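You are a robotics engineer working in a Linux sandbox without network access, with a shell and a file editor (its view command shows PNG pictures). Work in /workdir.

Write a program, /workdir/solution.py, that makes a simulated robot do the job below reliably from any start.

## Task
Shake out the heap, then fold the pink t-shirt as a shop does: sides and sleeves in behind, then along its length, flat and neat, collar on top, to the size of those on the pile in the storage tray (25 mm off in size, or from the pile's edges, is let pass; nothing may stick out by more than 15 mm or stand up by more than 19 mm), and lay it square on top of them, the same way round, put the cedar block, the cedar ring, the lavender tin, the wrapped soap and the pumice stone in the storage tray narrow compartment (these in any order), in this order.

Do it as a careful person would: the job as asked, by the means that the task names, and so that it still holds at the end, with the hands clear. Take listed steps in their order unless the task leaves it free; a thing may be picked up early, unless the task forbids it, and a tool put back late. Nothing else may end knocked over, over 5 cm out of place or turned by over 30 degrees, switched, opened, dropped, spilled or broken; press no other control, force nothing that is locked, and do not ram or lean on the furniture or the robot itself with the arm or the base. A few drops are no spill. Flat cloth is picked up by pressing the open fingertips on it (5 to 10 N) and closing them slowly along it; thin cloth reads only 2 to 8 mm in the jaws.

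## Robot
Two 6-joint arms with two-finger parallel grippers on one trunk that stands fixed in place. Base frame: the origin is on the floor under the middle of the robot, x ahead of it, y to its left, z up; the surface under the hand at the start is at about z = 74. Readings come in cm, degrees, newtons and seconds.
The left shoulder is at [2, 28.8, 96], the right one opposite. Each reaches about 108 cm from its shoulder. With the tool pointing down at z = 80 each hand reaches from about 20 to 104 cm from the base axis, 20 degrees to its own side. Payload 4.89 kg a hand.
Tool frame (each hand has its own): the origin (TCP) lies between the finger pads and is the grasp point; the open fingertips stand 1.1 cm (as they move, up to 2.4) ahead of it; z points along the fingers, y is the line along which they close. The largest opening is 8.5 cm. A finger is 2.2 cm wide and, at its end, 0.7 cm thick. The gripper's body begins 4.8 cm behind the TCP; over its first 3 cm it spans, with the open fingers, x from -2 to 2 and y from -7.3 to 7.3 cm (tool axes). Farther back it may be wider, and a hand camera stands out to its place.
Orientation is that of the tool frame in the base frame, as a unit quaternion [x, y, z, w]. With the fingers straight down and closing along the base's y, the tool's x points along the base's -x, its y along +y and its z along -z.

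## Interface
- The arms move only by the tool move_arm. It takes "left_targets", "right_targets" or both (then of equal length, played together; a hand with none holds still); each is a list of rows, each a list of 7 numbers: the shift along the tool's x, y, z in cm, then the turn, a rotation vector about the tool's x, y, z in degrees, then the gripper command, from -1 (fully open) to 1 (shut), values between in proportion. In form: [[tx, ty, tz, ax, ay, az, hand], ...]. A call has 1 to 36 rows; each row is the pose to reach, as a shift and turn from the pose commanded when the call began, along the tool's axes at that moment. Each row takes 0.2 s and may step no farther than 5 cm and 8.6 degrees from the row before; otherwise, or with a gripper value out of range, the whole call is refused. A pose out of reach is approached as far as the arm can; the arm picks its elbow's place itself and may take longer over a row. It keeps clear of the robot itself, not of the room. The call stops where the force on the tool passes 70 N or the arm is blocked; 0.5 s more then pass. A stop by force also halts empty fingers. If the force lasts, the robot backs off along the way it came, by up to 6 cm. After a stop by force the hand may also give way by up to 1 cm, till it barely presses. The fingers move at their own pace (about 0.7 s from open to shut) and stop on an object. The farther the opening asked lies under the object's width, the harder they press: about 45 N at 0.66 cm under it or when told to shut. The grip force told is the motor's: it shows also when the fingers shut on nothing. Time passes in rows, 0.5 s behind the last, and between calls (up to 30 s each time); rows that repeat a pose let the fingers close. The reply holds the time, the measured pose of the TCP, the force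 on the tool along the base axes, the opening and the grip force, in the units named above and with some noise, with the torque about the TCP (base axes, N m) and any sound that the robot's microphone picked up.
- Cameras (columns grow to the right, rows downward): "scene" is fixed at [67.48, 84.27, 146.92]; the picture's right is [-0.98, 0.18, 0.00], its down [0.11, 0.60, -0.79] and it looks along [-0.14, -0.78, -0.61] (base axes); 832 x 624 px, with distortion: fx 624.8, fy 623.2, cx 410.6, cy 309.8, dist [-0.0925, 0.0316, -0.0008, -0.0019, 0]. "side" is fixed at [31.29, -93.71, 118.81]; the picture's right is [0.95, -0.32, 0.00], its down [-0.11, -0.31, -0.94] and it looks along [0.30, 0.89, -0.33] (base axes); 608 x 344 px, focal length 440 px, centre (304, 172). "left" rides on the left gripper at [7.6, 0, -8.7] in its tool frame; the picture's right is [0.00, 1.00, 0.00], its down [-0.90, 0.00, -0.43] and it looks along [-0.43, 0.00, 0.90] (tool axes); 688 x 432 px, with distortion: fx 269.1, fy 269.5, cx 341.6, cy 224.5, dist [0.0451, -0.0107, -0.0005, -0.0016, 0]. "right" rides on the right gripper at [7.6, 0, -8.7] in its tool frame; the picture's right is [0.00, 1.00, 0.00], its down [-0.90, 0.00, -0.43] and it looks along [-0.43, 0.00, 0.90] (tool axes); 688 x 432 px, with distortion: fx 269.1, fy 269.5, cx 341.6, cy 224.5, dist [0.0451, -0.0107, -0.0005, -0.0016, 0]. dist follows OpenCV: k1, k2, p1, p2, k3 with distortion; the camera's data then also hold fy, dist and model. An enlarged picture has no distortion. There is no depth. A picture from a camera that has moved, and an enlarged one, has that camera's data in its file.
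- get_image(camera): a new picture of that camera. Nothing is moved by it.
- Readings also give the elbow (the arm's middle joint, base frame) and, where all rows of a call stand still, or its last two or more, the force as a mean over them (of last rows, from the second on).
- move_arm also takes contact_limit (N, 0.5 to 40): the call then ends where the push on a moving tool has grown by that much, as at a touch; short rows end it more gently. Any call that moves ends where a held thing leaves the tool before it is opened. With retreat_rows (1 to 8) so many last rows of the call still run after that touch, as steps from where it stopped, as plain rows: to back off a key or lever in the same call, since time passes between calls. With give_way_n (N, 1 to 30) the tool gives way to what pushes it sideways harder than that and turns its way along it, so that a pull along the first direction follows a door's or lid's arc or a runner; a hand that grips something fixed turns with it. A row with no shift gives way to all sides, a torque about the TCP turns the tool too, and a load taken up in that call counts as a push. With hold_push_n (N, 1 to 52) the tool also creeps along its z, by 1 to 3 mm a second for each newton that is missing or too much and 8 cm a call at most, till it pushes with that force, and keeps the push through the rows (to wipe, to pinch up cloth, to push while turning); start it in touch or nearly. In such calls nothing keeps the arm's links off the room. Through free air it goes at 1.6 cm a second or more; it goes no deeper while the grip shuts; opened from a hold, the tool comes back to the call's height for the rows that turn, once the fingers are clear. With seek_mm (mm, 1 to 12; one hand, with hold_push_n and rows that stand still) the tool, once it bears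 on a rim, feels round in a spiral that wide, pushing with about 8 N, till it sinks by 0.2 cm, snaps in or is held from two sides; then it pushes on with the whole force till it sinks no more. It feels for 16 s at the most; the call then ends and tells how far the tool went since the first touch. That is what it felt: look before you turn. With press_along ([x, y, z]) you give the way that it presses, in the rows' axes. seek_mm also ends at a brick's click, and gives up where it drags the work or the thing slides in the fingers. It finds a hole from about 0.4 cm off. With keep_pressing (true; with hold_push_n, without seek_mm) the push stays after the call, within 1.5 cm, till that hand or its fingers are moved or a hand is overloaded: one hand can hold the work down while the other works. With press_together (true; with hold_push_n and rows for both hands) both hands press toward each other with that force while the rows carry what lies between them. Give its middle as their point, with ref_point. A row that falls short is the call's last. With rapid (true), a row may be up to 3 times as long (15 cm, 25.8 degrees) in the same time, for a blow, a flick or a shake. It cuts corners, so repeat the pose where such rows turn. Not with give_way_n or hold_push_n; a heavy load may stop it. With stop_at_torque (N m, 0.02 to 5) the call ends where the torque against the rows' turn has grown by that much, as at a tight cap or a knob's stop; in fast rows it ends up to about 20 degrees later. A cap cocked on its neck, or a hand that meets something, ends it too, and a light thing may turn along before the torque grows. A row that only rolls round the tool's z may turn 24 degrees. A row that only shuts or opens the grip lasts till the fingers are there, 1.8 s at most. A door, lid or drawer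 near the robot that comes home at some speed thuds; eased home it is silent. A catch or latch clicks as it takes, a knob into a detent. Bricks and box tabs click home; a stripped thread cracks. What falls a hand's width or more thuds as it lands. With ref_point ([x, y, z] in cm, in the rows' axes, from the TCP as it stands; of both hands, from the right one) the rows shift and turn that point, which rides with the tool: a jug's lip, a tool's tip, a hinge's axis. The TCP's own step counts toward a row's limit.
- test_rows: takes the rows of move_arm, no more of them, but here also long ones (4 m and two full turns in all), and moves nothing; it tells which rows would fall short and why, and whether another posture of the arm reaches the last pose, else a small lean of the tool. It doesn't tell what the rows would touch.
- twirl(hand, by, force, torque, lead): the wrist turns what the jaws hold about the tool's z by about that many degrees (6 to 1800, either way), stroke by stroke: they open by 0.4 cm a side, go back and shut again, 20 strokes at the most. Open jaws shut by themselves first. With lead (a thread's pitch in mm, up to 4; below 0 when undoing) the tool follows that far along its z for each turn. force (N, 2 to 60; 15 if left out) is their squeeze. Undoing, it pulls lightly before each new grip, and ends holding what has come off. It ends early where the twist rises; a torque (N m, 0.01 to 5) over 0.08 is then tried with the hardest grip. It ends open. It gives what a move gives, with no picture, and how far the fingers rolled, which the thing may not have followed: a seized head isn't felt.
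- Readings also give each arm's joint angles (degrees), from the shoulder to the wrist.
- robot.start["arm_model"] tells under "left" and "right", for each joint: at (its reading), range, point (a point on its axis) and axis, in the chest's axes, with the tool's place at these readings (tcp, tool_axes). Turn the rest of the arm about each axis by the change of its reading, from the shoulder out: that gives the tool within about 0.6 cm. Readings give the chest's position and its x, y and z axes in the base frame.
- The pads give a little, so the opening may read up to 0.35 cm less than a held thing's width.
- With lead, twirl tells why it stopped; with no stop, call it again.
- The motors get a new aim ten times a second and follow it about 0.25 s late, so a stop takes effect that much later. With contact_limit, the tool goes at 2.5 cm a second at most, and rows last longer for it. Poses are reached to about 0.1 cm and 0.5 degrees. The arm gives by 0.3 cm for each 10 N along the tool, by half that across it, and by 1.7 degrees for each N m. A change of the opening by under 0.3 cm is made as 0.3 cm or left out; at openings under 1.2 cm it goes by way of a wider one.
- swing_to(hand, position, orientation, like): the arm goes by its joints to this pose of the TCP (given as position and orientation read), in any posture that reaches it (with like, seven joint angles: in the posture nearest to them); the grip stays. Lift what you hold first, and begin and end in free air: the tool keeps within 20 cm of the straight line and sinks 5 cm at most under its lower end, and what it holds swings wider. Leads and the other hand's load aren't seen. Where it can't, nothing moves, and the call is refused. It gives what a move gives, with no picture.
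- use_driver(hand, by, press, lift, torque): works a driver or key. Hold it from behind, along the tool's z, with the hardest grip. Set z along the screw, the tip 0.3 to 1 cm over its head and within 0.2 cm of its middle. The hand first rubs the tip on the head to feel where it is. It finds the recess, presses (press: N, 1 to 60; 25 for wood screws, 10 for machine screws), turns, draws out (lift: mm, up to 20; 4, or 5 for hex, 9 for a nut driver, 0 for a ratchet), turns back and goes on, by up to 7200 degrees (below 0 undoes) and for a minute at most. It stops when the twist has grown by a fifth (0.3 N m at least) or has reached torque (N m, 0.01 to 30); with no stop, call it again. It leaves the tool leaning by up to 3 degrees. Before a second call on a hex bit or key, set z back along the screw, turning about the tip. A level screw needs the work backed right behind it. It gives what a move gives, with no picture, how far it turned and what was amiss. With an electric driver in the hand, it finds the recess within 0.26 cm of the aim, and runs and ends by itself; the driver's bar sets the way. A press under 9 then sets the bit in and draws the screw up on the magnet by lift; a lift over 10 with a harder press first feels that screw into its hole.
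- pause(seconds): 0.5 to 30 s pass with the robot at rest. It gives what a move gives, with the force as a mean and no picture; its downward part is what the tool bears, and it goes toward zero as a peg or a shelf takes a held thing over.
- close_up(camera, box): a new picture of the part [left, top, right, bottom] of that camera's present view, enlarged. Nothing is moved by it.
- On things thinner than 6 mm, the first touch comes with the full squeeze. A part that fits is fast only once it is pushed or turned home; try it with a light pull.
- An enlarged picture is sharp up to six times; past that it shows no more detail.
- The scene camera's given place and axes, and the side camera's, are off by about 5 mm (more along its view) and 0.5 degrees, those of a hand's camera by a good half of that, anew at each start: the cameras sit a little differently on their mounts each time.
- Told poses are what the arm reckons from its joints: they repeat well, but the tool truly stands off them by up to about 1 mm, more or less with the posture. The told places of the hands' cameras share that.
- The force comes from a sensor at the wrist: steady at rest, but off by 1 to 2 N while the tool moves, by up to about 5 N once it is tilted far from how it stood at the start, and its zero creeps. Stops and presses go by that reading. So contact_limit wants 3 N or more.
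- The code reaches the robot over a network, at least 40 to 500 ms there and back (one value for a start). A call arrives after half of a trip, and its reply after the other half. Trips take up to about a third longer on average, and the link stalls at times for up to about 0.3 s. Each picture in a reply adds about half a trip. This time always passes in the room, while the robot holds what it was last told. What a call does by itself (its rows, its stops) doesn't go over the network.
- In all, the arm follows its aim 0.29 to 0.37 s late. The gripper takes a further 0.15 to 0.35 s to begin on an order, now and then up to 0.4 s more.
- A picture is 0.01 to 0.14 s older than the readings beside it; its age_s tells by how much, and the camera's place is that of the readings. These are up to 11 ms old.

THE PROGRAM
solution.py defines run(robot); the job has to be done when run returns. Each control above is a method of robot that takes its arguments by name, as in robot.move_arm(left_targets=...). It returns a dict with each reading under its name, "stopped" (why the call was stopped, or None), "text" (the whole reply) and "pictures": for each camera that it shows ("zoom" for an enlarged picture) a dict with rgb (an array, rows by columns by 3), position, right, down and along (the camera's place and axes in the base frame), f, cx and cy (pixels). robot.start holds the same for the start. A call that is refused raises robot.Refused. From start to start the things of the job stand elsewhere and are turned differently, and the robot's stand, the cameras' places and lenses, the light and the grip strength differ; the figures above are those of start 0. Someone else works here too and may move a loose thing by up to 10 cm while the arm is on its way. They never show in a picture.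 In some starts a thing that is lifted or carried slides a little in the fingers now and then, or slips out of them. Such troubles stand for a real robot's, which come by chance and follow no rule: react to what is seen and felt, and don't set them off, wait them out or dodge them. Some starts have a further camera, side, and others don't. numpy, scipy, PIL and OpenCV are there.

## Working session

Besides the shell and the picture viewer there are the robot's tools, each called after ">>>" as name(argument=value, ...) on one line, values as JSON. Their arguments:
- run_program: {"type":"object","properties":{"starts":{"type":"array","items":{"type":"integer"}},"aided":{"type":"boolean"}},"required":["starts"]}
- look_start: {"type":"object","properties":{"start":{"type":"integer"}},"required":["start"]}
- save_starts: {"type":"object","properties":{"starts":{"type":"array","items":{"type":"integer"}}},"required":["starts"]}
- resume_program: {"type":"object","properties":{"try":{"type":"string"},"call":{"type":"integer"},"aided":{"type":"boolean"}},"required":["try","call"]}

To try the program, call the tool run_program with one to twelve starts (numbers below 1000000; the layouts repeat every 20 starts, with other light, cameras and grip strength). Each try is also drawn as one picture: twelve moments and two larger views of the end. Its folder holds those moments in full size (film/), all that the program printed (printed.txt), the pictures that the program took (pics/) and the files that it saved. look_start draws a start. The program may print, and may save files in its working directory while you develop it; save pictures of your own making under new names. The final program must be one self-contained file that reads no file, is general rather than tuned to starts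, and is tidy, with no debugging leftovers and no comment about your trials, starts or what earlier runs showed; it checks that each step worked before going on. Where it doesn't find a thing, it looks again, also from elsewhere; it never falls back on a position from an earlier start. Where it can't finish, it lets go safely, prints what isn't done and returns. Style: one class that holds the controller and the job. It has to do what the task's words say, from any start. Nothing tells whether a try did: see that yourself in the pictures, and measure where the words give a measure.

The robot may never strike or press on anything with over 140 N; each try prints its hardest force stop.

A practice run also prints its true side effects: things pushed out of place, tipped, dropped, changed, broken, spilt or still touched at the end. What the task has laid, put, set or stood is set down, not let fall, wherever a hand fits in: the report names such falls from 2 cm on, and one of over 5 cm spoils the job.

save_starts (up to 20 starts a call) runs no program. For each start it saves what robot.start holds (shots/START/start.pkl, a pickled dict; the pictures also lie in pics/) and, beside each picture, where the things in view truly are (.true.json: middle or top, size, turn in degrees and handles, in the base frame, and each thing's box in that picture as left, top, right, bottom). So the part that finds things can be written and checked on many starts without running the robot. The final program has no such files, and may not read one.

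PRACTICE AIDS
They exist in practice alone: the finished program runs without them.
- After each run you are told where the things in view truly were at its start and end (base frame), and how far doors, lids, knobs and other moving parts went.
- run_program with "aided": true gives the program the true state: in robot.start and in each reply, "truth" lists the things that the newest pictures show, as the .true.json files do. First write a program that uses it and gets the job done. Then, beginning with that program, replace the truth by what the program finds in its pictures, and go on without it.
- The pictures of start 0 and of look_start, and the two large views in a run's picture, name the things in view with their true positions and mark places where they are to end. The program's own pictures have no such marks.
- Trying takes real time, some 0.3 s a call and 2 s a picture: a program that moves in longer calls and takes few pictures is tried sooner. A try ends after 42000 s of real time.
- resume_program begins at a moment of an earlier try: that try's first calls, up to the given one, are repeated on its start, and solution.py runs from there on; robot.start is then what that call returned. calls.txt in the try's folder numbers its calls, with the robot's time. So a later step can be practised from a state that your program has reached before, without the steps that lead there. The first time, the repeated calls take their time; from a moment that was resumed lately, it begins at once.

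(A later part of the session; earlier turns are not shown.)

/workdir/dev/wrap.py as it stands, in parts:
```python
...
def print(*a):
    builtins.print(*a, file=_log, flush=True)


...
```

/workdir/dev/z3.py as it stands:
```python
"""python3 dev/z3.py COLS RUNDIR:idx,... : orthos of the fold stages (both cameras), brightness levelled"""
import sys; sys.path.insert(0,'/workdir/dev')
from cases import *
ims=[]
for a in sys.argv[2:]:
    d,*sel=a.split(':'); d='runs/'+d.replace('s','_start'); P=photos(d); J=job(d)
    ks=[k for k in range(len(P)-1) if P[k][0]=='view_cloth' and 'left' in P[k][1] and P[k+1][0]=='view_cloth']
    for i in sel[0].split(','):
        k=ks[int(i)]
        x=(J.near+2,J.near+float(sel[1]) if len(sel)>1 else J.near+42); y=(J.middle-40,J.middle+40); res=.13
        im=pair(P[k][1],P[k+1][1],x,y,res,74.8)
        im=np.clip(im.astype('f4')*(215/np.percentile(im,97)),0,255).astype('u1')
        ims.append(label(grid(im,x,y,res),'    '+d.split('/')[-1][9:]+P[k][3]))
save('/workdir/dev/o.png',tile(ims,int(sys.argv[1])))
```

View /workdir/dev/o.png

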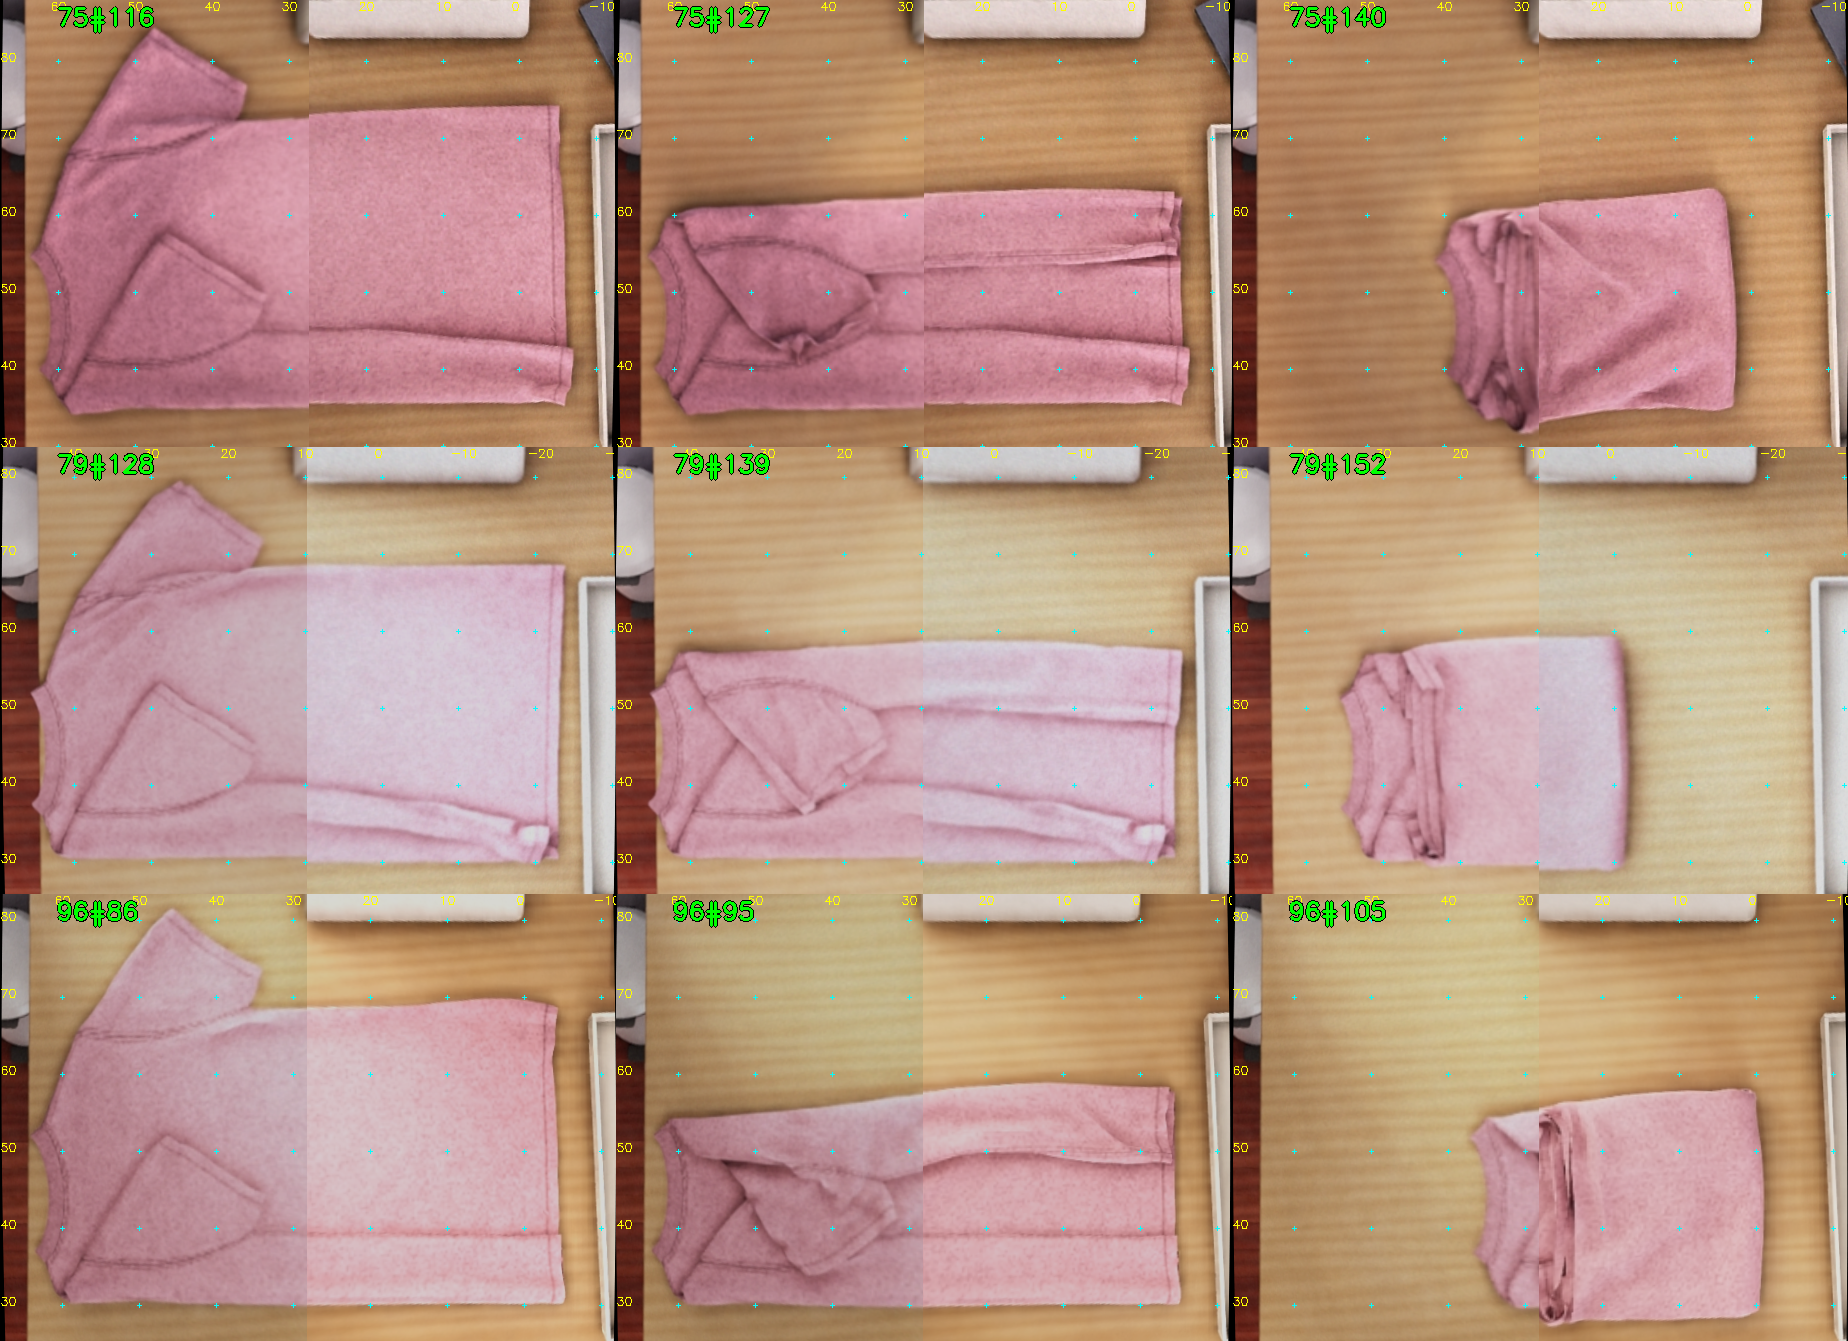

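```bash
cd /workdir; cat dev/t13.py; for r in 015_start42 015_start56 016_start75 016_start79 013_start7; do echo $r; sed -n '/> fold_second_side/,/> locate_things/p' runs/$r/log.txt | grep "^        T\|^> \(measure_fold\|view_pile\|draw\|smooth\|lay_on\)" | cut -c1-190 | sed 's/(\[.*\]) {/{/' | head -24; done
```

```text
from cases import *
from main import *
def pic(J,p): return dict(J.develop({a:b for a,b in load(p).items() if not isinstance(b,str)}),shut=False)
ims=[]
for d in sys.argv[1:]:
    J=job(d); P=[p for p in photos(d) if p[0]=='view_pile']
    P=[P[i:i+2] for i in range(0,len(P),3)][:5]
    level={'016_start75':77.9,'016_start79':78.8}.get(d[5:])
    for a,b in P:
        pics=[pic(J,a[1]),pic(J,b[1])]; cloth,h=J.read_pile(pics); J.view_pile=lambda:(cloth,h)
        if level is None: level=np.median(h); print(d,'level',level); continue
        try: r=np.round(J.judge_pile(level),1)
        except RuntimeError as e: r=e
        print(d,a[3],r,'median %.1f max %.1f'%(np.median(h)-level,np.percentile(h,99.8)-level))
        local=J.grid((-26,26),(-22,22)); H=np.zeros(local.shape[:2]); idx=np.round((cloth-local[0,0])/.25).astype(int); H[idx[:,0],idx[:,1]]=np.maximum(h-level,.3)
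        im=cv2.applyColorMap(np.clip(H/6*255,0,255).astype('u1'),cv2.COLORMAP_TURBO)[...,::-1].copy()
        u,v,_=J.project(pics[0],J.to_world(J.pile,local),PILE_TOP+1); rgb=cv2.remap(pics[0]['rgb'],u,v,cv2.INTER_LINEAR)
        out=[]
        for i in (rgb,im):
            i=cv2.resize(i,None,fx=1.1,fy=1.1); c=((np.array([[-18.6,-14.3],[18.6,14.3]])-local[0,0])/.25*1.1).astype(int)[:,::-1]; cv2.rectangle(i,tuple(c[0].tolist()),tuple(c[1].tolist()),(255,255,255),1); out.append(i[::-1,::-1].copy())
        ims.append(label(np.hstack(out),d[-2:]+a[3]))
save('dev/o.png',tile(ims,4))
015_start42
        T {'centre': [54.0, 14.5, 74.5], 'top_z': 76.8, 'lies_open': 0.77}
        T {'centre': [54.0, 14.5, 74.5], 'top_z': 76.8, 'lies_open': 0.75}
        T {'centre': [54.0, 14.5, 74.5], 'top_z': 76.9, 'lies_open': 0.75}
        T {'centre': [50.0, 14.1, 74.8], 'top_z': 78.8, 'lies_open': 0.53}
        T {'centre': [50.0, 14.1, 74.8], 'top_z': 78.9, 'lies_open': 0.53}
        T {'centre': [49.9, 14.1, 74.8], 'top_z': 78.9, 'lies_open': 0.54}
> measure_fold ([49.5 12.3 90.0] <(30989, 2)>) 
        T {'centre': [49.9, 14.1, 74.8], 'top_z': 78.9, 'lies_open': 0.54}
        T {'centre': [49.9, 14.0, 74.8], 'top_z': 78.9, 'lies_open': 0.54}
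        T {'centre': [49.9, 14.0, 74.8], 'top_z': 78.9, 'lies_open': 0.53}
        T {'centre': [49.9, 14.0, 74.8], 'top_z': 78.9, 'lies_open': 0.54}
        T {'centre': [49.9, 14.0, 74.8], 'top_z': 78.9, 'lies_open': 0.54}
        T {'centre': [49.8, 13.8, 74.8], 'top_z': 78.9, 'lies_open': 0.53}
        T {'centre': [49.8, 13.6, 74.8], 'top_z': 78.9, 'lies_open': 0.53}
        T {'centre': [49.2, 13.3, 77.6], 'top_z': 95.3, 'lies_open': 0.33}
        T {'centre': [49.2, 13.3, 77.6], 'top_z': 95.3, 'lies_open': 0.33}
        T {'centre': [48.8, 18.0, 75.2], 'top_z': 79.1, 'lies_open': 0.3}
        T {'centre': [48.8, 18.0, 75.2], 'top_z': 78.3, 'lies_open': 0.3}
> measure_fold ([49.5 12.3 90.0] <(17079, 2)>) 
> measure_fold ([52.8 -51.3 1.3] <(24356, 2)>) 
> lay_on_pile ([48.3 20.1 91.0] [37.0 30.2] <(352, 390)> <(352, 390, 2)>) 
        T {'centre': [48.8, 18.0, 75.1], 'top_z': 78.3, 'lies_open': 0.3}
        T {'centre': [48.8, 17.8, 75.2], 'top_z': 78.3, 'lies_open': 0.26}
        T {'centre': [48.8, 17.7, 75.2], 'top_z': 78.3, 'lies_open': 0.26}
015_start56
        T {'centre': [49.6, 30.6, 74.4], 'top_z': 77.0, 'lies_open': 0.78}
        T {'centre': [49.6, 30.6, 74.5], 'top_z': 77.0, 'lies_open': 0.77}
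        T {'centre': [49.7, 30.6, 74.5], 'top_z': 77.0, 'lies_open': 0.76}
        T {'centre': [44.9, 30.3, 74.8], 'top_z': 78.2, 'lies_open': 0.53}
        T {'centre': [44.9, 30.3, 74.8], 'top_z': 78.3, 'lies_open': 0.54}
> measure_fold ([45.0 27.9 90.0] <(30814, 2)>) 
        T {'centre': [44.9, 30.3, 74.8], 'top_z': 78.3, 'lies_open': 0.53}
        T {'centre': [44.9, 30.3, 74.8], 'top_z': 78.3, 'lies_open': 0.53}
        T {'centre': [45.0, 30.3, 74.8], 'top_z': 78.3, 'lies_open': 0.53}
        T {'centre': [44.9, 30.3, 74.8], 'top_z': 78.3, 'lies_open': 0.53}
        T {'centre': [44.9, 30.3, 74.8], 'top_z': 78.3, 'lies_open': 0.53}
        T {'centre': [44.9, 30.2, 74.8], 'top_z': 78.3, 'lies_open': 0.53}
        T {'centre': [44.9, 30.2, 74.8], 'top_z': 78.3, 'lies_open': 0.53}
        T {'centre': [44.9, 30.2, 74.8], 'top_z': 78.3, 'lies_open': 0.53}
        T {'centre': [44.9, 30.2, 74.8], 'top_z': 78.3, 'lies_open': 0.53}
        T {'centre': [44.1, 10.0, 77.6], 'top_z': 95.1, 'lies_open': 0.33}
        T {'centre': [44.0, 10.0, 77.6], 'top_z': 95.1, 'lies_open': 0.33}
        T {'centre': [43.2, 14.6, 75.3], 'top_z': 80.1, 'lies_open': 0.29}
        T {'centre': [43.2, 14.6, 75.3], 'top_z': 80.1, 'lies_open': 0.29}
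> measure_fold ([45.0 27.9 90.0] <(16650, 2)>) 
> measure_fold ([47.8 -35.8 3.3] <(23663, 2)>) 
> lay_on_pile ([42.7 16.7 91.3] [37.6 28.9] <(352, 385)> <(352, 385, 2)>) 
        T {'centre': [43.2, 14.6, 75.2], 'top_z': 80.1, 'lies_open': 0.29}
        T {'centre': [43.2, 14.3, 75.3], 'top_z': 80.1, 'lies_open': 0.26}
016_start75
        T {'centre': [53.8, 30.9, 74.4], 'top_z': 76.8, 'lies_open': 0.77}
        T {'centre': [53.8, 30.9, 74.5], 'top_z': 76.8, 'lies_open': 0.75}
        T {'centre': [53.8, 30.9, 74.4], 'top_z': 76.8, 'lies_open': 0.75}
        T {'centre': [49.6, 30.7, 74.7], 'top_z': 77.5, 'lies_open': 0.53}
        T {'centre': [49.6, 30.7, 74.7], 'top_z': 77.6, 'lies_open': 0.53}
> smooth_cuff ([41.7 46.5] [49.1 34.7]) 
        T {'centre': [49.3, 30.5, 74.7], 'top_z': 77.5, 'lies_open': 0.53}
> measure_fold ([49.0 27.6 90.0] <(29837, 2)>) 
        T {'centre': [49.3, 30.5, 74.7], 'top_z': 77.5, 'lies_open': 0.53}
        T {'centre': [49.3, 30.5, 74.7], 'top_z': 77.5, 'lies_open': 0.52}
        T {'centre': [49.3, 30.5, 74.7], 'top_z': 77.5, 'lies_open': 0.51}
        T {'centre': [49.2, 14.5, 77.5], 'top_z': 95.5, 'lies_open': 0.32}
        T {'centre': [49.2, 14.5, 77.5], 'top_z': 95.5, 'lies_open': 0.32}
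        T {'centre': [48.7, 19.3, 75.2], 'top_z': 78.9, 'lies_open': 0.28}
        T {'centre': [48.7, 19.3, 75.1], 'top_z': 78.3, 'lies_open': 0.29}
> measure_fold ([49.0 27.6 90.0] <(16330, 2)>) 
> measure_fold ([51.3 -35.8 2.4] <(23624, 2)>) 
> lay_on_pile ([47.9 21.1 95.6] [38.1 28.0] <(348, 384)> <(348, 384, 2)>) 
        T {'centre': [48.7, 19.3, 75.1], 'top_z': 78.3, 'lies_open': 0.29}
        T {'centre': [48.7, 19.0, 75.2], 'top_z': 78.2, 'lies_open': 0.25}
        T {'centre': [48.7, 19.0, 75.2], 'top_z': 78.3, 'lies_open': 0.25}
        T {'centre': [32.8, -35.7, 96.8], 'top_z': 114.1, 'lies_open': 0.06}
        T {'centre': [32.8, -35.7, 96.8], 'top_z': 114.1, 'lies_open': 0.06}
        T {'centre': [48.2, -34.6, 79.9], 'top_z': 84.3, 'lies_open': 0.25}
016_start79
        T {'centre': [48.9, 12.9, 74.5], 'top_z': 77.7, 'lies_open': 0.76}
        T {'centre': [48.9, 12.9, 74.5], 'top_z': 77.7, 'lies_open': 0.75}
        T {'centre': [48.9, 12.9, 74.5], 'top_z': 77.7, 'lies_open': 0.74}
        T {'centre': [45.0, 12.7, 74.8], 'top_z': 78.3, 'lies_open': 0.54}
        T {'centre': [45.0, 12.7, 74.8], 'top_z': 78.3, 'lies_open': 0.54}
        T {'centre': [44.8, 12.7, 74.7], 'top_z': 77.7, 'lies_open': 0.54}
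> smooth_cuff ([38.5 27.2] [46.2 15.5]) 
        T {'centre': [44.6, 12.5, 74.7], 'top_z': 77.7, 'lies_open': 0.53}
> measure_fold ([45.0 9.7 90.0] <(30315, 2)>) 
        T {'centre': [44.6, 12.5, 74.7], 'top_z': 76.6, 'lies_open': 0.53}
        T {'centre': [44.6, 12.6, 74.7], 'top_z': 76.6, 'lies_open': 0.53}
        T {'centre': [44.6, 12.6, 74.7], 'top_z': 76.6, 'lies_open': 0.53}
        T {'centre': [44.4, 9.0, 77.3], 'top_z': 93.4, 'lies_open': 0.33}
        T {'centre': [44.4, 8.9, 77.3], 'top_z': 93.4, 'lies_open': 0.33}
        T {'centre': [44.4, 8.9, 77.3], 'top_z': 93.4, 'lies_open': 0.33}
        T {'centre': [44.4, 14.0, 75.2], 'top_z': 78.1, 'lies_open': 0.29}
        T {'centre': [44.4, 14.0, 75.2], 'top_z': 78.1, 'lies_open': 0.29}
        T {'centre': [44.4, 14.0, 75.1], 'top_z': 78.3, 'lies_open': 0.29}
> measure_fold ([45.0 9.7 90.0] <(16761, 2)>) 
> measure_fold ([46.2 -51.8 2.1] <(24637, 2)>) 
> lay_on_pile ([44.2 16.9 90.6] [37.1 29.8] <(348, 371)> <(348, 371, 2)>) 
        T {'centre': [44.4, 14.0, 75.1], 'top_z': 78.1, 'lies_open': 0.29}
        T {'centre': [44.4, 13.8, 75.2], 'top_z': 78.4, 'lies_open': 0.25}
        T {'centre': [44.4, 13.8, 75.2], 'top_z': 78.6, 'lies_open': 0.25}
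013_start7
        T {'centre': [49.7, 5.1, 74.4], 'top_z': 76.6, 'lies_open': 0.78}
        T {'centre': [49.7, 5.1, 74.5], 'top_z': 76.6, 'lies_open': 0.76}
        T {'centre': [45.7, 5.3, 74.7], 'top_z': 77.5, 'lies_open': 0.55}
        T {'centre': [45.7, 5.3, 74.7], 'top_z': 77.5, 'lies_open': 0.55}
        T {'centre': [45.7, 5.3, 74.7], 'top_z': 77.6, 'lies_open': 0.55}
        T {'centre': [45.6, 5.3, 74.7], 'top_z': 77.5, 'lies_open': 0.55}
> measure_fold ([45.0 8.2 -90.0] <(30845, 2)>) 
        T {'centre': [45.6, 5.3, 74.7], 'top_z': 77.5, 'lies_open': 0.55}
        T {'centre': [45.6, 5.3, 74.7], 'top_z': 77.5, 'lies_open': 0.54}
        T {'centre': [45.5, -2.5, 77.5], 'top_z': 94.7, 'lies_open': 0.33}
        T {'centre': [45.4, -6.4, 75.1], 'top_z': 78.3, 'lies_open': 0.3}
        T {'centre': [45.4, -6.4, 75.1], 'top_z': 78.3, 'lies_open': 0.3}
        T {'centre': [45.4, -6.6, 75.1], 'top_z': 78.5, 'lies_open': 0.3}
> measure_fold ([45.0 8.2 -90.0] <(16373, 2)>) 
> measure_fold ([47.1 -54.6 -0.7] <(23610, 2)>) 
> lay_on_pile ([45.2 -8.5 -90.6] [36.5 29.2] <(352, 379)> <(352, 379, 2)>) 
        T {'centre': [45.5, -6.6, 75.1], 'top_z': 77.8, 'lies_open': 0.3}
        T {'centre': [45.5, -6.4, 75.2], 'top_z': 78.0, 'lies_open': 0.26}
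        T {'centre': [29.4, -54.1, 96.5], 'top_z': 112.6, 'lies_open': 0.06}
        T {'centre': [29.4, -54.1, 96.5], 'top_z': 112.6, 'lies_open': 0.06}
        T {'centre': [29.3, -54.1, 96.5], 'top_z': 112.6, 'lies_open': 0.06}
        T {'centre': [44.6, -54.6, 80.1], 'top_z': 83.6, 'lies_open': 0.24}
        T {'centre': [44.6, -54.6, 80.1], 'top_z': 83.7, 'lies_open': 0.24}
        T {'centre': [44.6, -54.6, 80.1], 'top_z': 83.7, 'lies_open': 0.24}
```

```bash
cd /workdir; for r in 015_start42 015_start56 016_start75 016_start79; do echo $r; sed -n '/< lay_on_pile/,/> locate_things/p' runs/$r/log.txt | grep "^        T\|^> \(draw\|smooth\)" | sed 's/(\[.*\]) {/{/' | uniq | cut -c1-100 | head -14; done; PYTHONPATH=$PYTHONPATH:dev python3 dev/t13.py runs/016_start75 runs/016_start79
```

```text
015_start42
015_start56
016_start75
> draw_taut ([70.7 -35.0 182.5] 2.1 1.1) 
        T {'centre': [48.3, -34.6, 79.7], 'top_z': 82.4, 'lies_open': 0.28}
> smooth_shoulders ([70.7 -35.0 182.5] 11.9) 
        T {'centre': [49.2, -34.4, 79.7], 'top_z': 84.3, 'lies_open': 0.28}
> smooth_shoulders ([70.7 -35.0 182.5] 9.9 (2.3 1.8 1.3)) 
        T {'centre': [50.0, -34.4, 79.8], 'top_z': 85.0, 'lies_open': 0.28}
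016_start79
> draw_taut ([65.2 -51.0 182.2] 2.1 1.1) 
        T {'centre': [43.1, -51.4, 80.1], 'top_z': 83.3, 'lies_open': 0.27}
> smooth_shoulders ([65.2 -51.0 182.2] 11.2) 
        T {'centre': [43.2, -51.4, 80.0], 'top_z': 83.3, 'lies_open': 0.28}
> smooth_shoulders ([65.2 -51.0 182.2] 9.2 (2.3 1.8 1.3)) 
        T {'centre': [46.1, -50.6, 80.2], 'top_z': 86.4, 'lies_open': 0.26}
runs/016_start75 #156 [3.1 1.4 2. ] median 2.6 max 4.6
runs/016_start75 #167 [3.1 1.4 1.8] median 2.6 max 5.3
runs/016_start75 #178 [2.1 1.8 2.8] median 2.3 max 5.6
runs/016_start75 #189 [0.5 2.3 3.8] median 2.6 max 6.8
runs/016_start75 #269 [0.5 2.3 4. ] median 2.6 max 6.6
runs/016_start79 #168 [4.6 0.9 1.8] median 3.2 max 7.0
runs/016_start79 #179 [3.1 1.1 2.2] median 2.7 max 6.2
runs/016_start79 #190 [2.  1.1 2.2] median 3.0 max 6.5
runs/016_start79 #201 [-0.8  1.7  4.2] median 2.7 max 7.7
```

View /workdir/dev/o.png

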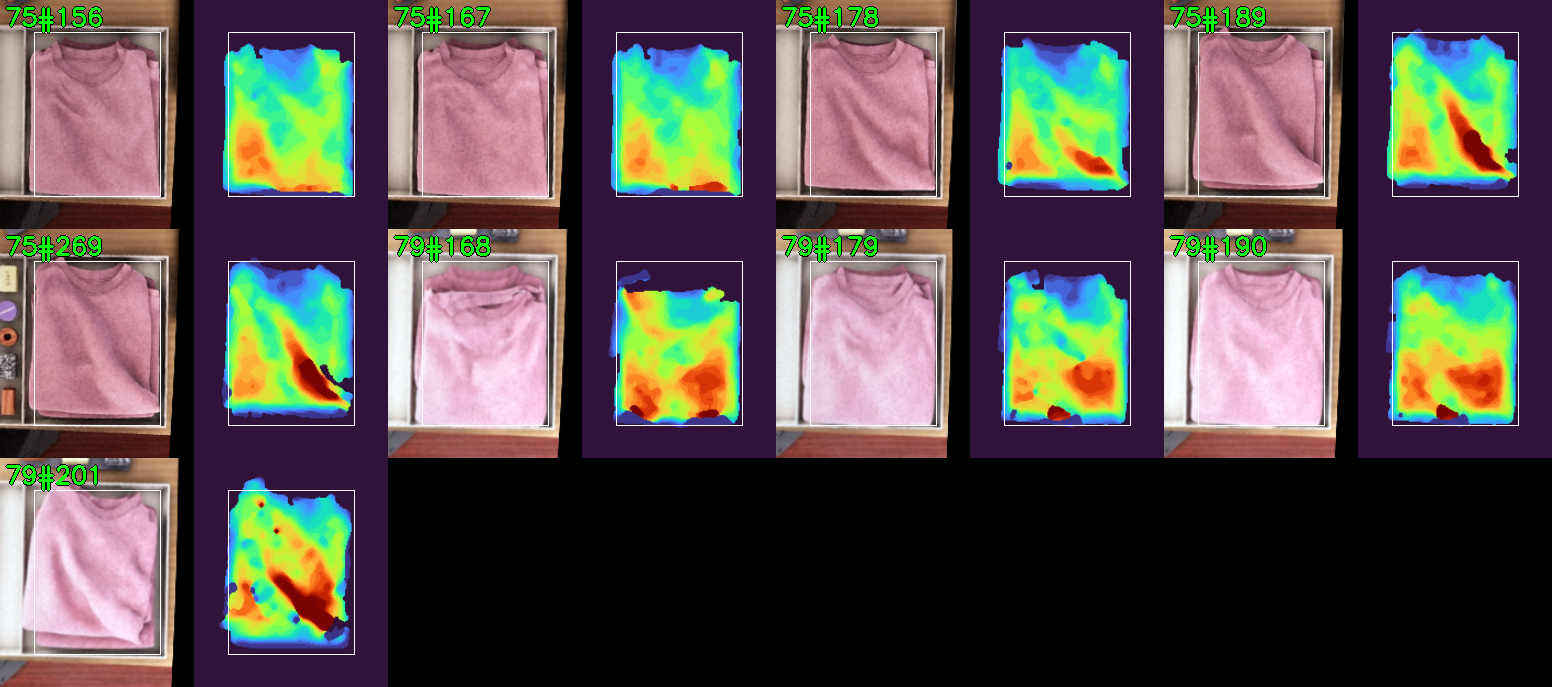

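```bash
cd /workdir; for r in 013_start7 015_start42 015_start56 016_start75 016_start79; do echo $r; sed -n '/> fold_hem/,/> locate_things/p' runs/$r/log.txt | grep "^        T\|^> \(draw\|smooth\|lay_on\|view_pile\|release\)" | python3 -c "
import sys,re,numpy as np
last=None
for l in sys.stdin:
    if l[0]=='>': print('  ',l[:70].strip()); continue
    P=np.array([[float(v) for v in g.split()] for g in re.findall(r'\[([-\d. ]+)\]',l)[:5]]); c=np.array(re.search(r'centre.: \[(.*?)\]',l)[1].split(','),float)
    key=P.round(0).tolist()
    if key==last: continue
    last=key
    print('     H',P[0],P[1],'N',P[4],'c',c,'N-c %.1f'%np.linalg.norm((P[4]-c)[:2]), re.search(r'top_z.: ([\d.]+)',l)[1])
" | tail -n +3 | head -24; done
```

```text
013_start7
     H [37.3 -0.6 94.7] [50.5 -0.3 94.4] N [ 44.8 -25.3  74.2] c [45.5 -2.5 77.5] N-c 22.8 94.7
     H [ 36.6 -17.7  78.3] [ 50.2 -18.   77.8] N [ 44.8 -25.3  74.2] c [45.4 -6.4 75.1] N-c 18.9 78.3
   > release ({left:1 right:-1} 3.0)
     H [ 36.8 -19.5  75.5] [ 50.  -20.3  74.8] N [ 44.6 -25.5  74.2] c [45.4 -6.6 75.1] N-c 18.9 78.5
   > lay_on_pile ([45.2 -8.5 -90.6] [36.5 29.2] <(352, 379)> <(352, 379,
     H [ 36.8 -19.6  75.3] [ 50.1 -20.3  74.8] N [ 44.6 -25.5  74.2] c [45.5 -6.6 75.1] N-c 18.9 77.8
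     H [ 36.8 -17.6  76.4] [ 50.  -18.7  76.6] N [ 45.1 -20.9  74.6] c [45.5 -6.4 75.2] N-c 14.5 78.0
     H [ 30.6 -44.9 111. ] [ 29.1 -59.  110.3] N [ 27.  -53.8 109.6] c [ 29.4 -54.1  96.5] N-c 2.4 112.6
     H [ 57.4 -45.5  82.6] [ 56.7 -59.7  81.3] N [ 54.2 -54.6  81.5] c [ 44.6 -54.6  80.1] N-c 9.6 83.6
   > release ({left:1 right:-1} 4.0)
     H [ 59.4 -46.6  78.9] [ 58.5 -59.7  79.6] N [ 56.7 -54.7  80.6] c [ 44.6 -54.6  79.9] N-c 12.1 83.9
015_start42
     H [ 56.6 -21.2  75.9] [ 43.2 -20.1  75.7] N [50.7 44.2 74.2] c [49.9 14.  74.8] N-c 30.2 78.9
     H [ 56.6 -21.2  75.9] [ 43.4 -21.   74.7] N [50.7 44.2 74.2] c [49.9 14.  74.8] N-c 30.2 78.9
     H [ 56.6 -21.3  75.9] [ 43.3 -21.   75.5] N [50.5 44.1 74.2] c [49.8 13.8 74.8] N-c 30.3 78.9
     H [ 56.6 -21.3  75.9] [ 43.  -20.7  75.8] N [50.2 43.9 74.2] c [49.8 13.6 74.8] N-c 30.3 78.9
     H [56.9 13.5 94.2] [42.8  9.5 93.5] N [49.2 35.9 74.2] c [49.2 13.3 77.6] N-c 22.6 95.3
     H [56.6 30.7 76. ] [41.1 27.7 77.7] N [49.  36.6 74.2] c [48.8 18.  75.2] N-c 18.6 79.1
   > release ({left:1 right:-1} 3.0)
     H [56.6 30.8 75.4] [40.7 31.3 76.4] N [49.  36.6 74.2] c [48.8 18.  75.2] N-c 18.6 78.3
   > lay_on_pile ([48.3 20.1 91.0] [37.0 30.2] <(352, 390)> <(352, 390, 2
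     H [56.3 30.1 75.2] [40.5 30.1 76.5] N [48.8 32.8 76. ] c [48.8 17.8 75.2] N-c 15.0 78.3
     H [56.3 29.8 75.3] [40.5 29.7 76.7] N [48.8 32.3 76.1] c [48.8 17.7 75.2] N-c 14.6 78.3
     H [56.1 30.5 75.3] [40.5 29.7 76.6] N [47.8 33.6 74.7] c [48.7 17.8 75.2] N-c 15.8 78.3
     H [56.  29.9 75.3] [40.5 29.7 76.6] N [48.4 32.5 76.1] c [48.7 17.7 75.2] N-c 14.8 78.3
     H [56.  30.3 75.4] [40.5 29.7 76.6] N [47.7 33.7 74.6] c [48.7 17.8 75.2] N-c 15.9 78.3
     H [55.8 29.7 75.4] [40.5 29.7 76.6] N [48.2 32.9 75.9] c [48.7 17.7 75.2] N-c 15.2 78.3
     H [ 35.8 -44.8 108.7] [ 35.7 -60.2 110.8] N [ 33.2 -52.1 112.1] c [ 34.9 -52.7  95.9] N-c 1.8 112.9
     H [ 62.6 -44.3  80.1] [ 64.2 -59.1  80.8] N [ 61.4 -51.1  83.1] c [ 50.  -52.2  80. ] N-c 11.5 84.3
   > release ({left:1 right:-1} 4.0)
     H [ 62.7 -44.2  79.5] [ 64.8 -58.9  79.1] N [ 66.9 -50.5  78.6] c [ 50.1 -52.3  80. ] N-c 16.9 83.5
   > smooth_collar ([34.5 -52.5 181.9] 37.0 12.0 2.3)
     H [ 62.7 -44.2  79.5] [ 64.8 -58.8  79.1] N [ 67.  -50.6  78.6] c [ 50.3 -52.3  79.9] N-c 16.8 83.5
   > smooth_collar ([34.5 -52.5 181.9] 37.0 12.7 1.3 -10)
     H [ 62.7 -44.2  79.5] [ 65.  -58.7  79.1] N [ 67.6 -49.9  79. ] c [ 54.1 -52.8  80.1] N-c 13.8 85.9
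     H [ 61.7 -44.3  79.5] [ 64.3 -58.8  79.1] N [ 66.8 -50.   79. ] c [ 53.3 -53.2  80.1] N-c 13.9 85.9
015_start56
     H [52.6 -5.2 75.6] [38.8 -3.9 75.3] N [47.1 61.1 74.3] c [45.  30.3 74.8] N-c 30.9 78.3
     H [51.9 -5.6 75.3] [39.  -4.2 74.7] N [47.1 61.1 74.3] c [44.9 30.3 74.8] N-c 30.9 78.3
     H [51.7 -5.5 75.5] [38.8 -4.2 75.3] N [47.  61.1 74.3] c [44.9 30.2 74.8] N-c 31.0 78.3
     H [51.7 -5.5 75.5] [38.8 -4.7 74.7] N [47.  61.1 74.3] c [44.9 30.2 74.8] N-c 31.0 78.3
     H [51.6 -5.5 75.5] [38.7 -4.4 74.7] N [47.  61.1 74.3] c [44.9 30.2 74.8] N-c 31.0 78.3
     H [51.6 -5.5 75.5] [38.2 -4.3 75. ] N [47.  61.1 74.3] c [44.9 30.2 74.8] N-c 31.0 78.3
     H [51.9  6.9 93.5] [38.   5.5 93.3] N [44.6 34.  74.3] c [44.1 10.  77.6] N-c 24.0 95.1
     H [51.9  6.9 93.5] [38.   5.4 93.3] N [44.6 34.  74.3] c [44.  10.  77.6] N-c 24.0 95.1
     H [48.2 26.1 77.2] [34.8 24.6 77.1] N [44.5 34.2 74.5] c [43.2 14.6 75.3] N-c 19.6 80.1
   > release ({left:1 right:-1} 3.0)
     H [48.3 26.9 76.1] [34.1 27.6 75.8] N [44.5 34.3 74.4] c [43.2 14.6 75.3] N-c 19.7 80.1
   > lay_on_pile ([42.7 16.7 91.3] [37.6 28.9] <(352, 385)> <(352, 385, 2
     H [48.3 26.6 75.8] [34.  26.7 76. ] N [44.4 30.3 74.7] c [43.2 14.3 75.3] N-c 16.0 80.1
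     H [48.3 26.5 76.1] [33.8 26.6 76.5] N [44.5 29.4 74.5] c [43.2 14.4 75.3] N-c 15.1 80.1
     H [48.2 26.9 75.7] [33.9 27.4 75.9] N [44.  31.8 74.3] c [43.2 14.4 75.3] N-c 17.4 80.0
     H [48.2 26.6 75.8] [33.8 26.5 75.9] N [43.9 30.4 74.7] c [43.2 14.2 75.3] N-c 16.2 80.0
     H [48.3 26.7 75.9] [33.7 26.6 76.1] N [44.  29.8 74.6] c [43.2 14.2 75.3] N-c 15.6 80.0
     H [48.2 26.9 75.8] [33.9 27.3 75.6] N [43.8 32.  74.2] c [43.2 14.4 75.3] N-c 17.6 80.0
     H [48.1 26.7 75.7] [33.7 26.4 75.7] N [43.9 30.9 74.7] c [43.1 14.2 75.3] N-c 16.7 80.0
     H [48.1 26.6 75.9] [33.4 26.4 75.6] N [43.8 29.9 74.7] c [43.1 14.2 75.3] N-c 15.7 80.0
     H [ 40.3 -46.7  78.6] [ 32.2 -47.6 109.8] N [ 27.  -35.7 111.9] c [ 29.9 -39.1  94.3] N-c 4.5 113.9
     H [ 41.1 -46.7  78.5] [ 58.5 -44.6  78.6] N [ 55.9 -34.1  81.8] c [ 43.9 -38.3  80.9] N-c 12.7 84.9
   > release ({left:1 right:-1} 4.0)
     H [ 41.1 -46.7  78.5] [ 58.5 -44.4  78.6] N [ 62.8 -34.2  79.4] c [ 43.8 -38.4  80.8] N-c 19.5 84.8
016_start75
     H [55.8 -4.5 76. ] [42.1 -4.6 76.5] N [48.2 61.  74.2] c [49.3 30.5 74.7] N-c 30.5 77.5
     H [55.  11.1 94.9] [41.6  9.4 94.9] N [47.8 37.9 74.2] c [49.2 14.5 77.5] N-c 23.4 95.5
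     H [53.2 31.8 78. ] [39.7 29.3 78.8] N [47.7 38.1 74.2] c [48.7 19.3 75.2] N-c 18.8 78.9
   > release ({left:1 right:-1} 3.0)
     H [53.2 33.3 75. ] [40.1 33.8 75.9] N [47.7 38.1 74.2] c [48.7 19.3 75.1] N-c 18.8 78.3
   > lay_on_pile ([47.9 21.1 95.6] [38.1 28.0] <(348, 384)> <(348, 384, 2
     H [53.5 31.5 76.9] [40.1 31.3 77.9] N [48.3 34.  75.6] c [48.7 19.  75.2] N-c 15.0 78.2
     H [53.5 31.4 76.9] [40.  30.3 78.1] N [48.3 33.6 75.7] c [48.7 19.  75.2] N-c 14.6 78.3
     H [ 33.4 -29.3 111.3] [ 36.4 -43.4 112.1] N [ 30.9 -34.5 111.6] c [ 32.8 -35.7  96.8] N-c 2.2 114.1
     H [ 61.6 -27.5  81.6] [ 64.2 -41.6  81. ] N [ 59.8 -32.9  82.7] c [ 48.2 -34.6  79.9] N-c 11.7 84.3
   > release ({left:1 right:-1} 4.0)
     H [ 62.8 -27.6  79.2] [ 64.6 -41.2  78.8] N [ 65.9 -32.   78.6] c [ 48.2 -34.6  79.7] N-c 17.9 82.5
   > view_pile ()
   > draw_taut ([70.7 -35.0 182.5] 2.1 1.1)
   > view_pile ()
   > smooth_shoulders ([70.7 -35.0 182.5] 11.9)
     H [ 62.8 -27.5  79. ] [ 64.6 -41.1  78.8] N [ 66.8 -32.5  78.6] c [ 49.2 -34.4  79.7] N-c 17.7 84.3
   > view_pile ()
   > smooth_shoulders ([70.7 -35.0 182.5] 9.9 (2.3 1.8 1.3))
     H [ 62.8 -27.6  78.9] [ 64.6 -41.   78.8] N [ 67.9 -32.9  78.6] c [ 50.  -34.4  79.8] N-c 18.0 85.0
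   > view_pile ()
016_start79
     H [ 51.9 -22.1  75.1] [ 33.9 -20.2  75.8] N [45.2 43.5 74.2] c [44.6 12.6 74.7] N-c 30.9 76.6
     H [50.8  4.1 93.2] [33.2  5.5 92.9] N [44.6 33.3 74.2] c [44.4  9.  77.3] N-c 24.3 93.4
     H [50.2 23.9 77.7] [32.7 24.9 77.3] N [44.6 33.7 74.2] c [44.4 14.  75.2] N-c 19.7 78.1
   > release ({left:1 right:-1} 3.0)
     H [51.  27.7 75.4] [33.1 26.6 75. ] N [44.6 33.7 74.2] c [44.4 14.  75.1] N-c 19.7 78.3
   > lay_on_pile ([44.2 16.9 90.6] [37.1 29.8] <(348, 371)> <(348, 371, 2
     H [51.  25.9 76.7] [33.1 25.8 74.8] N [44.6 28.7 75.1] c [44.4 13.8 75.2] N-c 14.9 78.4
     H [50.9 25.7 76.9] [33.1 25.5 75.1] N [44.7 28.4 75.4] c [44.4 13.8 75.2] N-c 14.6 78.6
     H [ 29.4 -45.1 110.2] [ 29.1 -63.6 109.3] N [ 26.9 -52.1 109.5] c [ 28.6 -52.1  95.5] N-c 1.7 113.1
     H [ 55.5 -43.9  82.6] [ 55.4 -62.6  80.5] N [ 53.6 -51.   81.9] c [ 42.7 -51.4  80.3] N-c 10.9 84.5
   > release ({left:1 right:-1} 4.0)
     H [ 57.3 -44.2  79.6] [ 56.1 -62.7  79.2] N [ 54.8 -51.4  79.9] c [ 42.7 -51.4  80.2] N-c 12.1 83.6
   > view_pile ()
   > draw_taut ([65.2 -51.0 182.2] 2.1 1.1)
     H [ 57.2 -44.2  79. ] [ 56.1 -62.7  79.2] N [ 61.5 -50.9  78.7] c [ 43.1 -51.4  80.1] N-c 18.4 83.3
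   > view_pile ()
   > smooth_shoulders ([65.2 -51.0 182.2] 11.2)
   > view_pile ()
   > smooth_shoulders ([65.2 -51.0 182.2] 9.2 (2.3 1.8 1.3))
     H [ 57.9 -44.2  79. ] [ 56.1 -62.7  79.2] N [ 63.1 -51.8  79.3] c [ 46.1 -50.6  80.2] N-c 17.0 86.4
   > view_pile ()
```

```bash
cd /workdir; python3 dev/z3.py 3 017s80:3,4:60 017s87:8:60 017s82:4,5,6:60 015s42:5:60 015s56:4,5:60; for r in 015_start42 015_start56 016_start75 017_start80 017_start82; do grep -A1 "widths" runs/$r/log.txt | head -2 | tr '\n' ' '; echo; done; grep -A3 "> fold_second" runs/017_start87/log.txt | cut -c1-150
```

```text
   widths [28.  28.3 28.5 29.  29.  29.  29.  28.8 29.  28.8 28.5 28.3 28.5 28.5  28.8] 
   widths [28.3 28.5 28.5 28.5 28.  28.  27.8 28.  28.5 28.  28.  28.3 28.5 28.8  28.5] 
   widths [27.8 28.  28.  28.  28.  27.8 27.8 27.5 27.5 27.5 27.3 27.  26.8 26.5  26.5] 
   widths [27.7 28.2 28.2 28.4 28.2 27.9 27.7 27.4 26.8 26.4 25.4 24.9 24.6 24.1  23.8] 
   widths [29.1 29.4 29.4 29.7 29.7 29.6 29.6 29.4 28.4 27.9 27.1 26.7 26.4 25.4  25.7] 
> fold_second_side ([45.0 8.0 90.0] <(348, 376)> <(348, 376, 2)>) 
< fit_part ([31.0 -22.1 76.4] 0.409) 
folding the shirt: the second side does not lie flat
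> let_go () 
```

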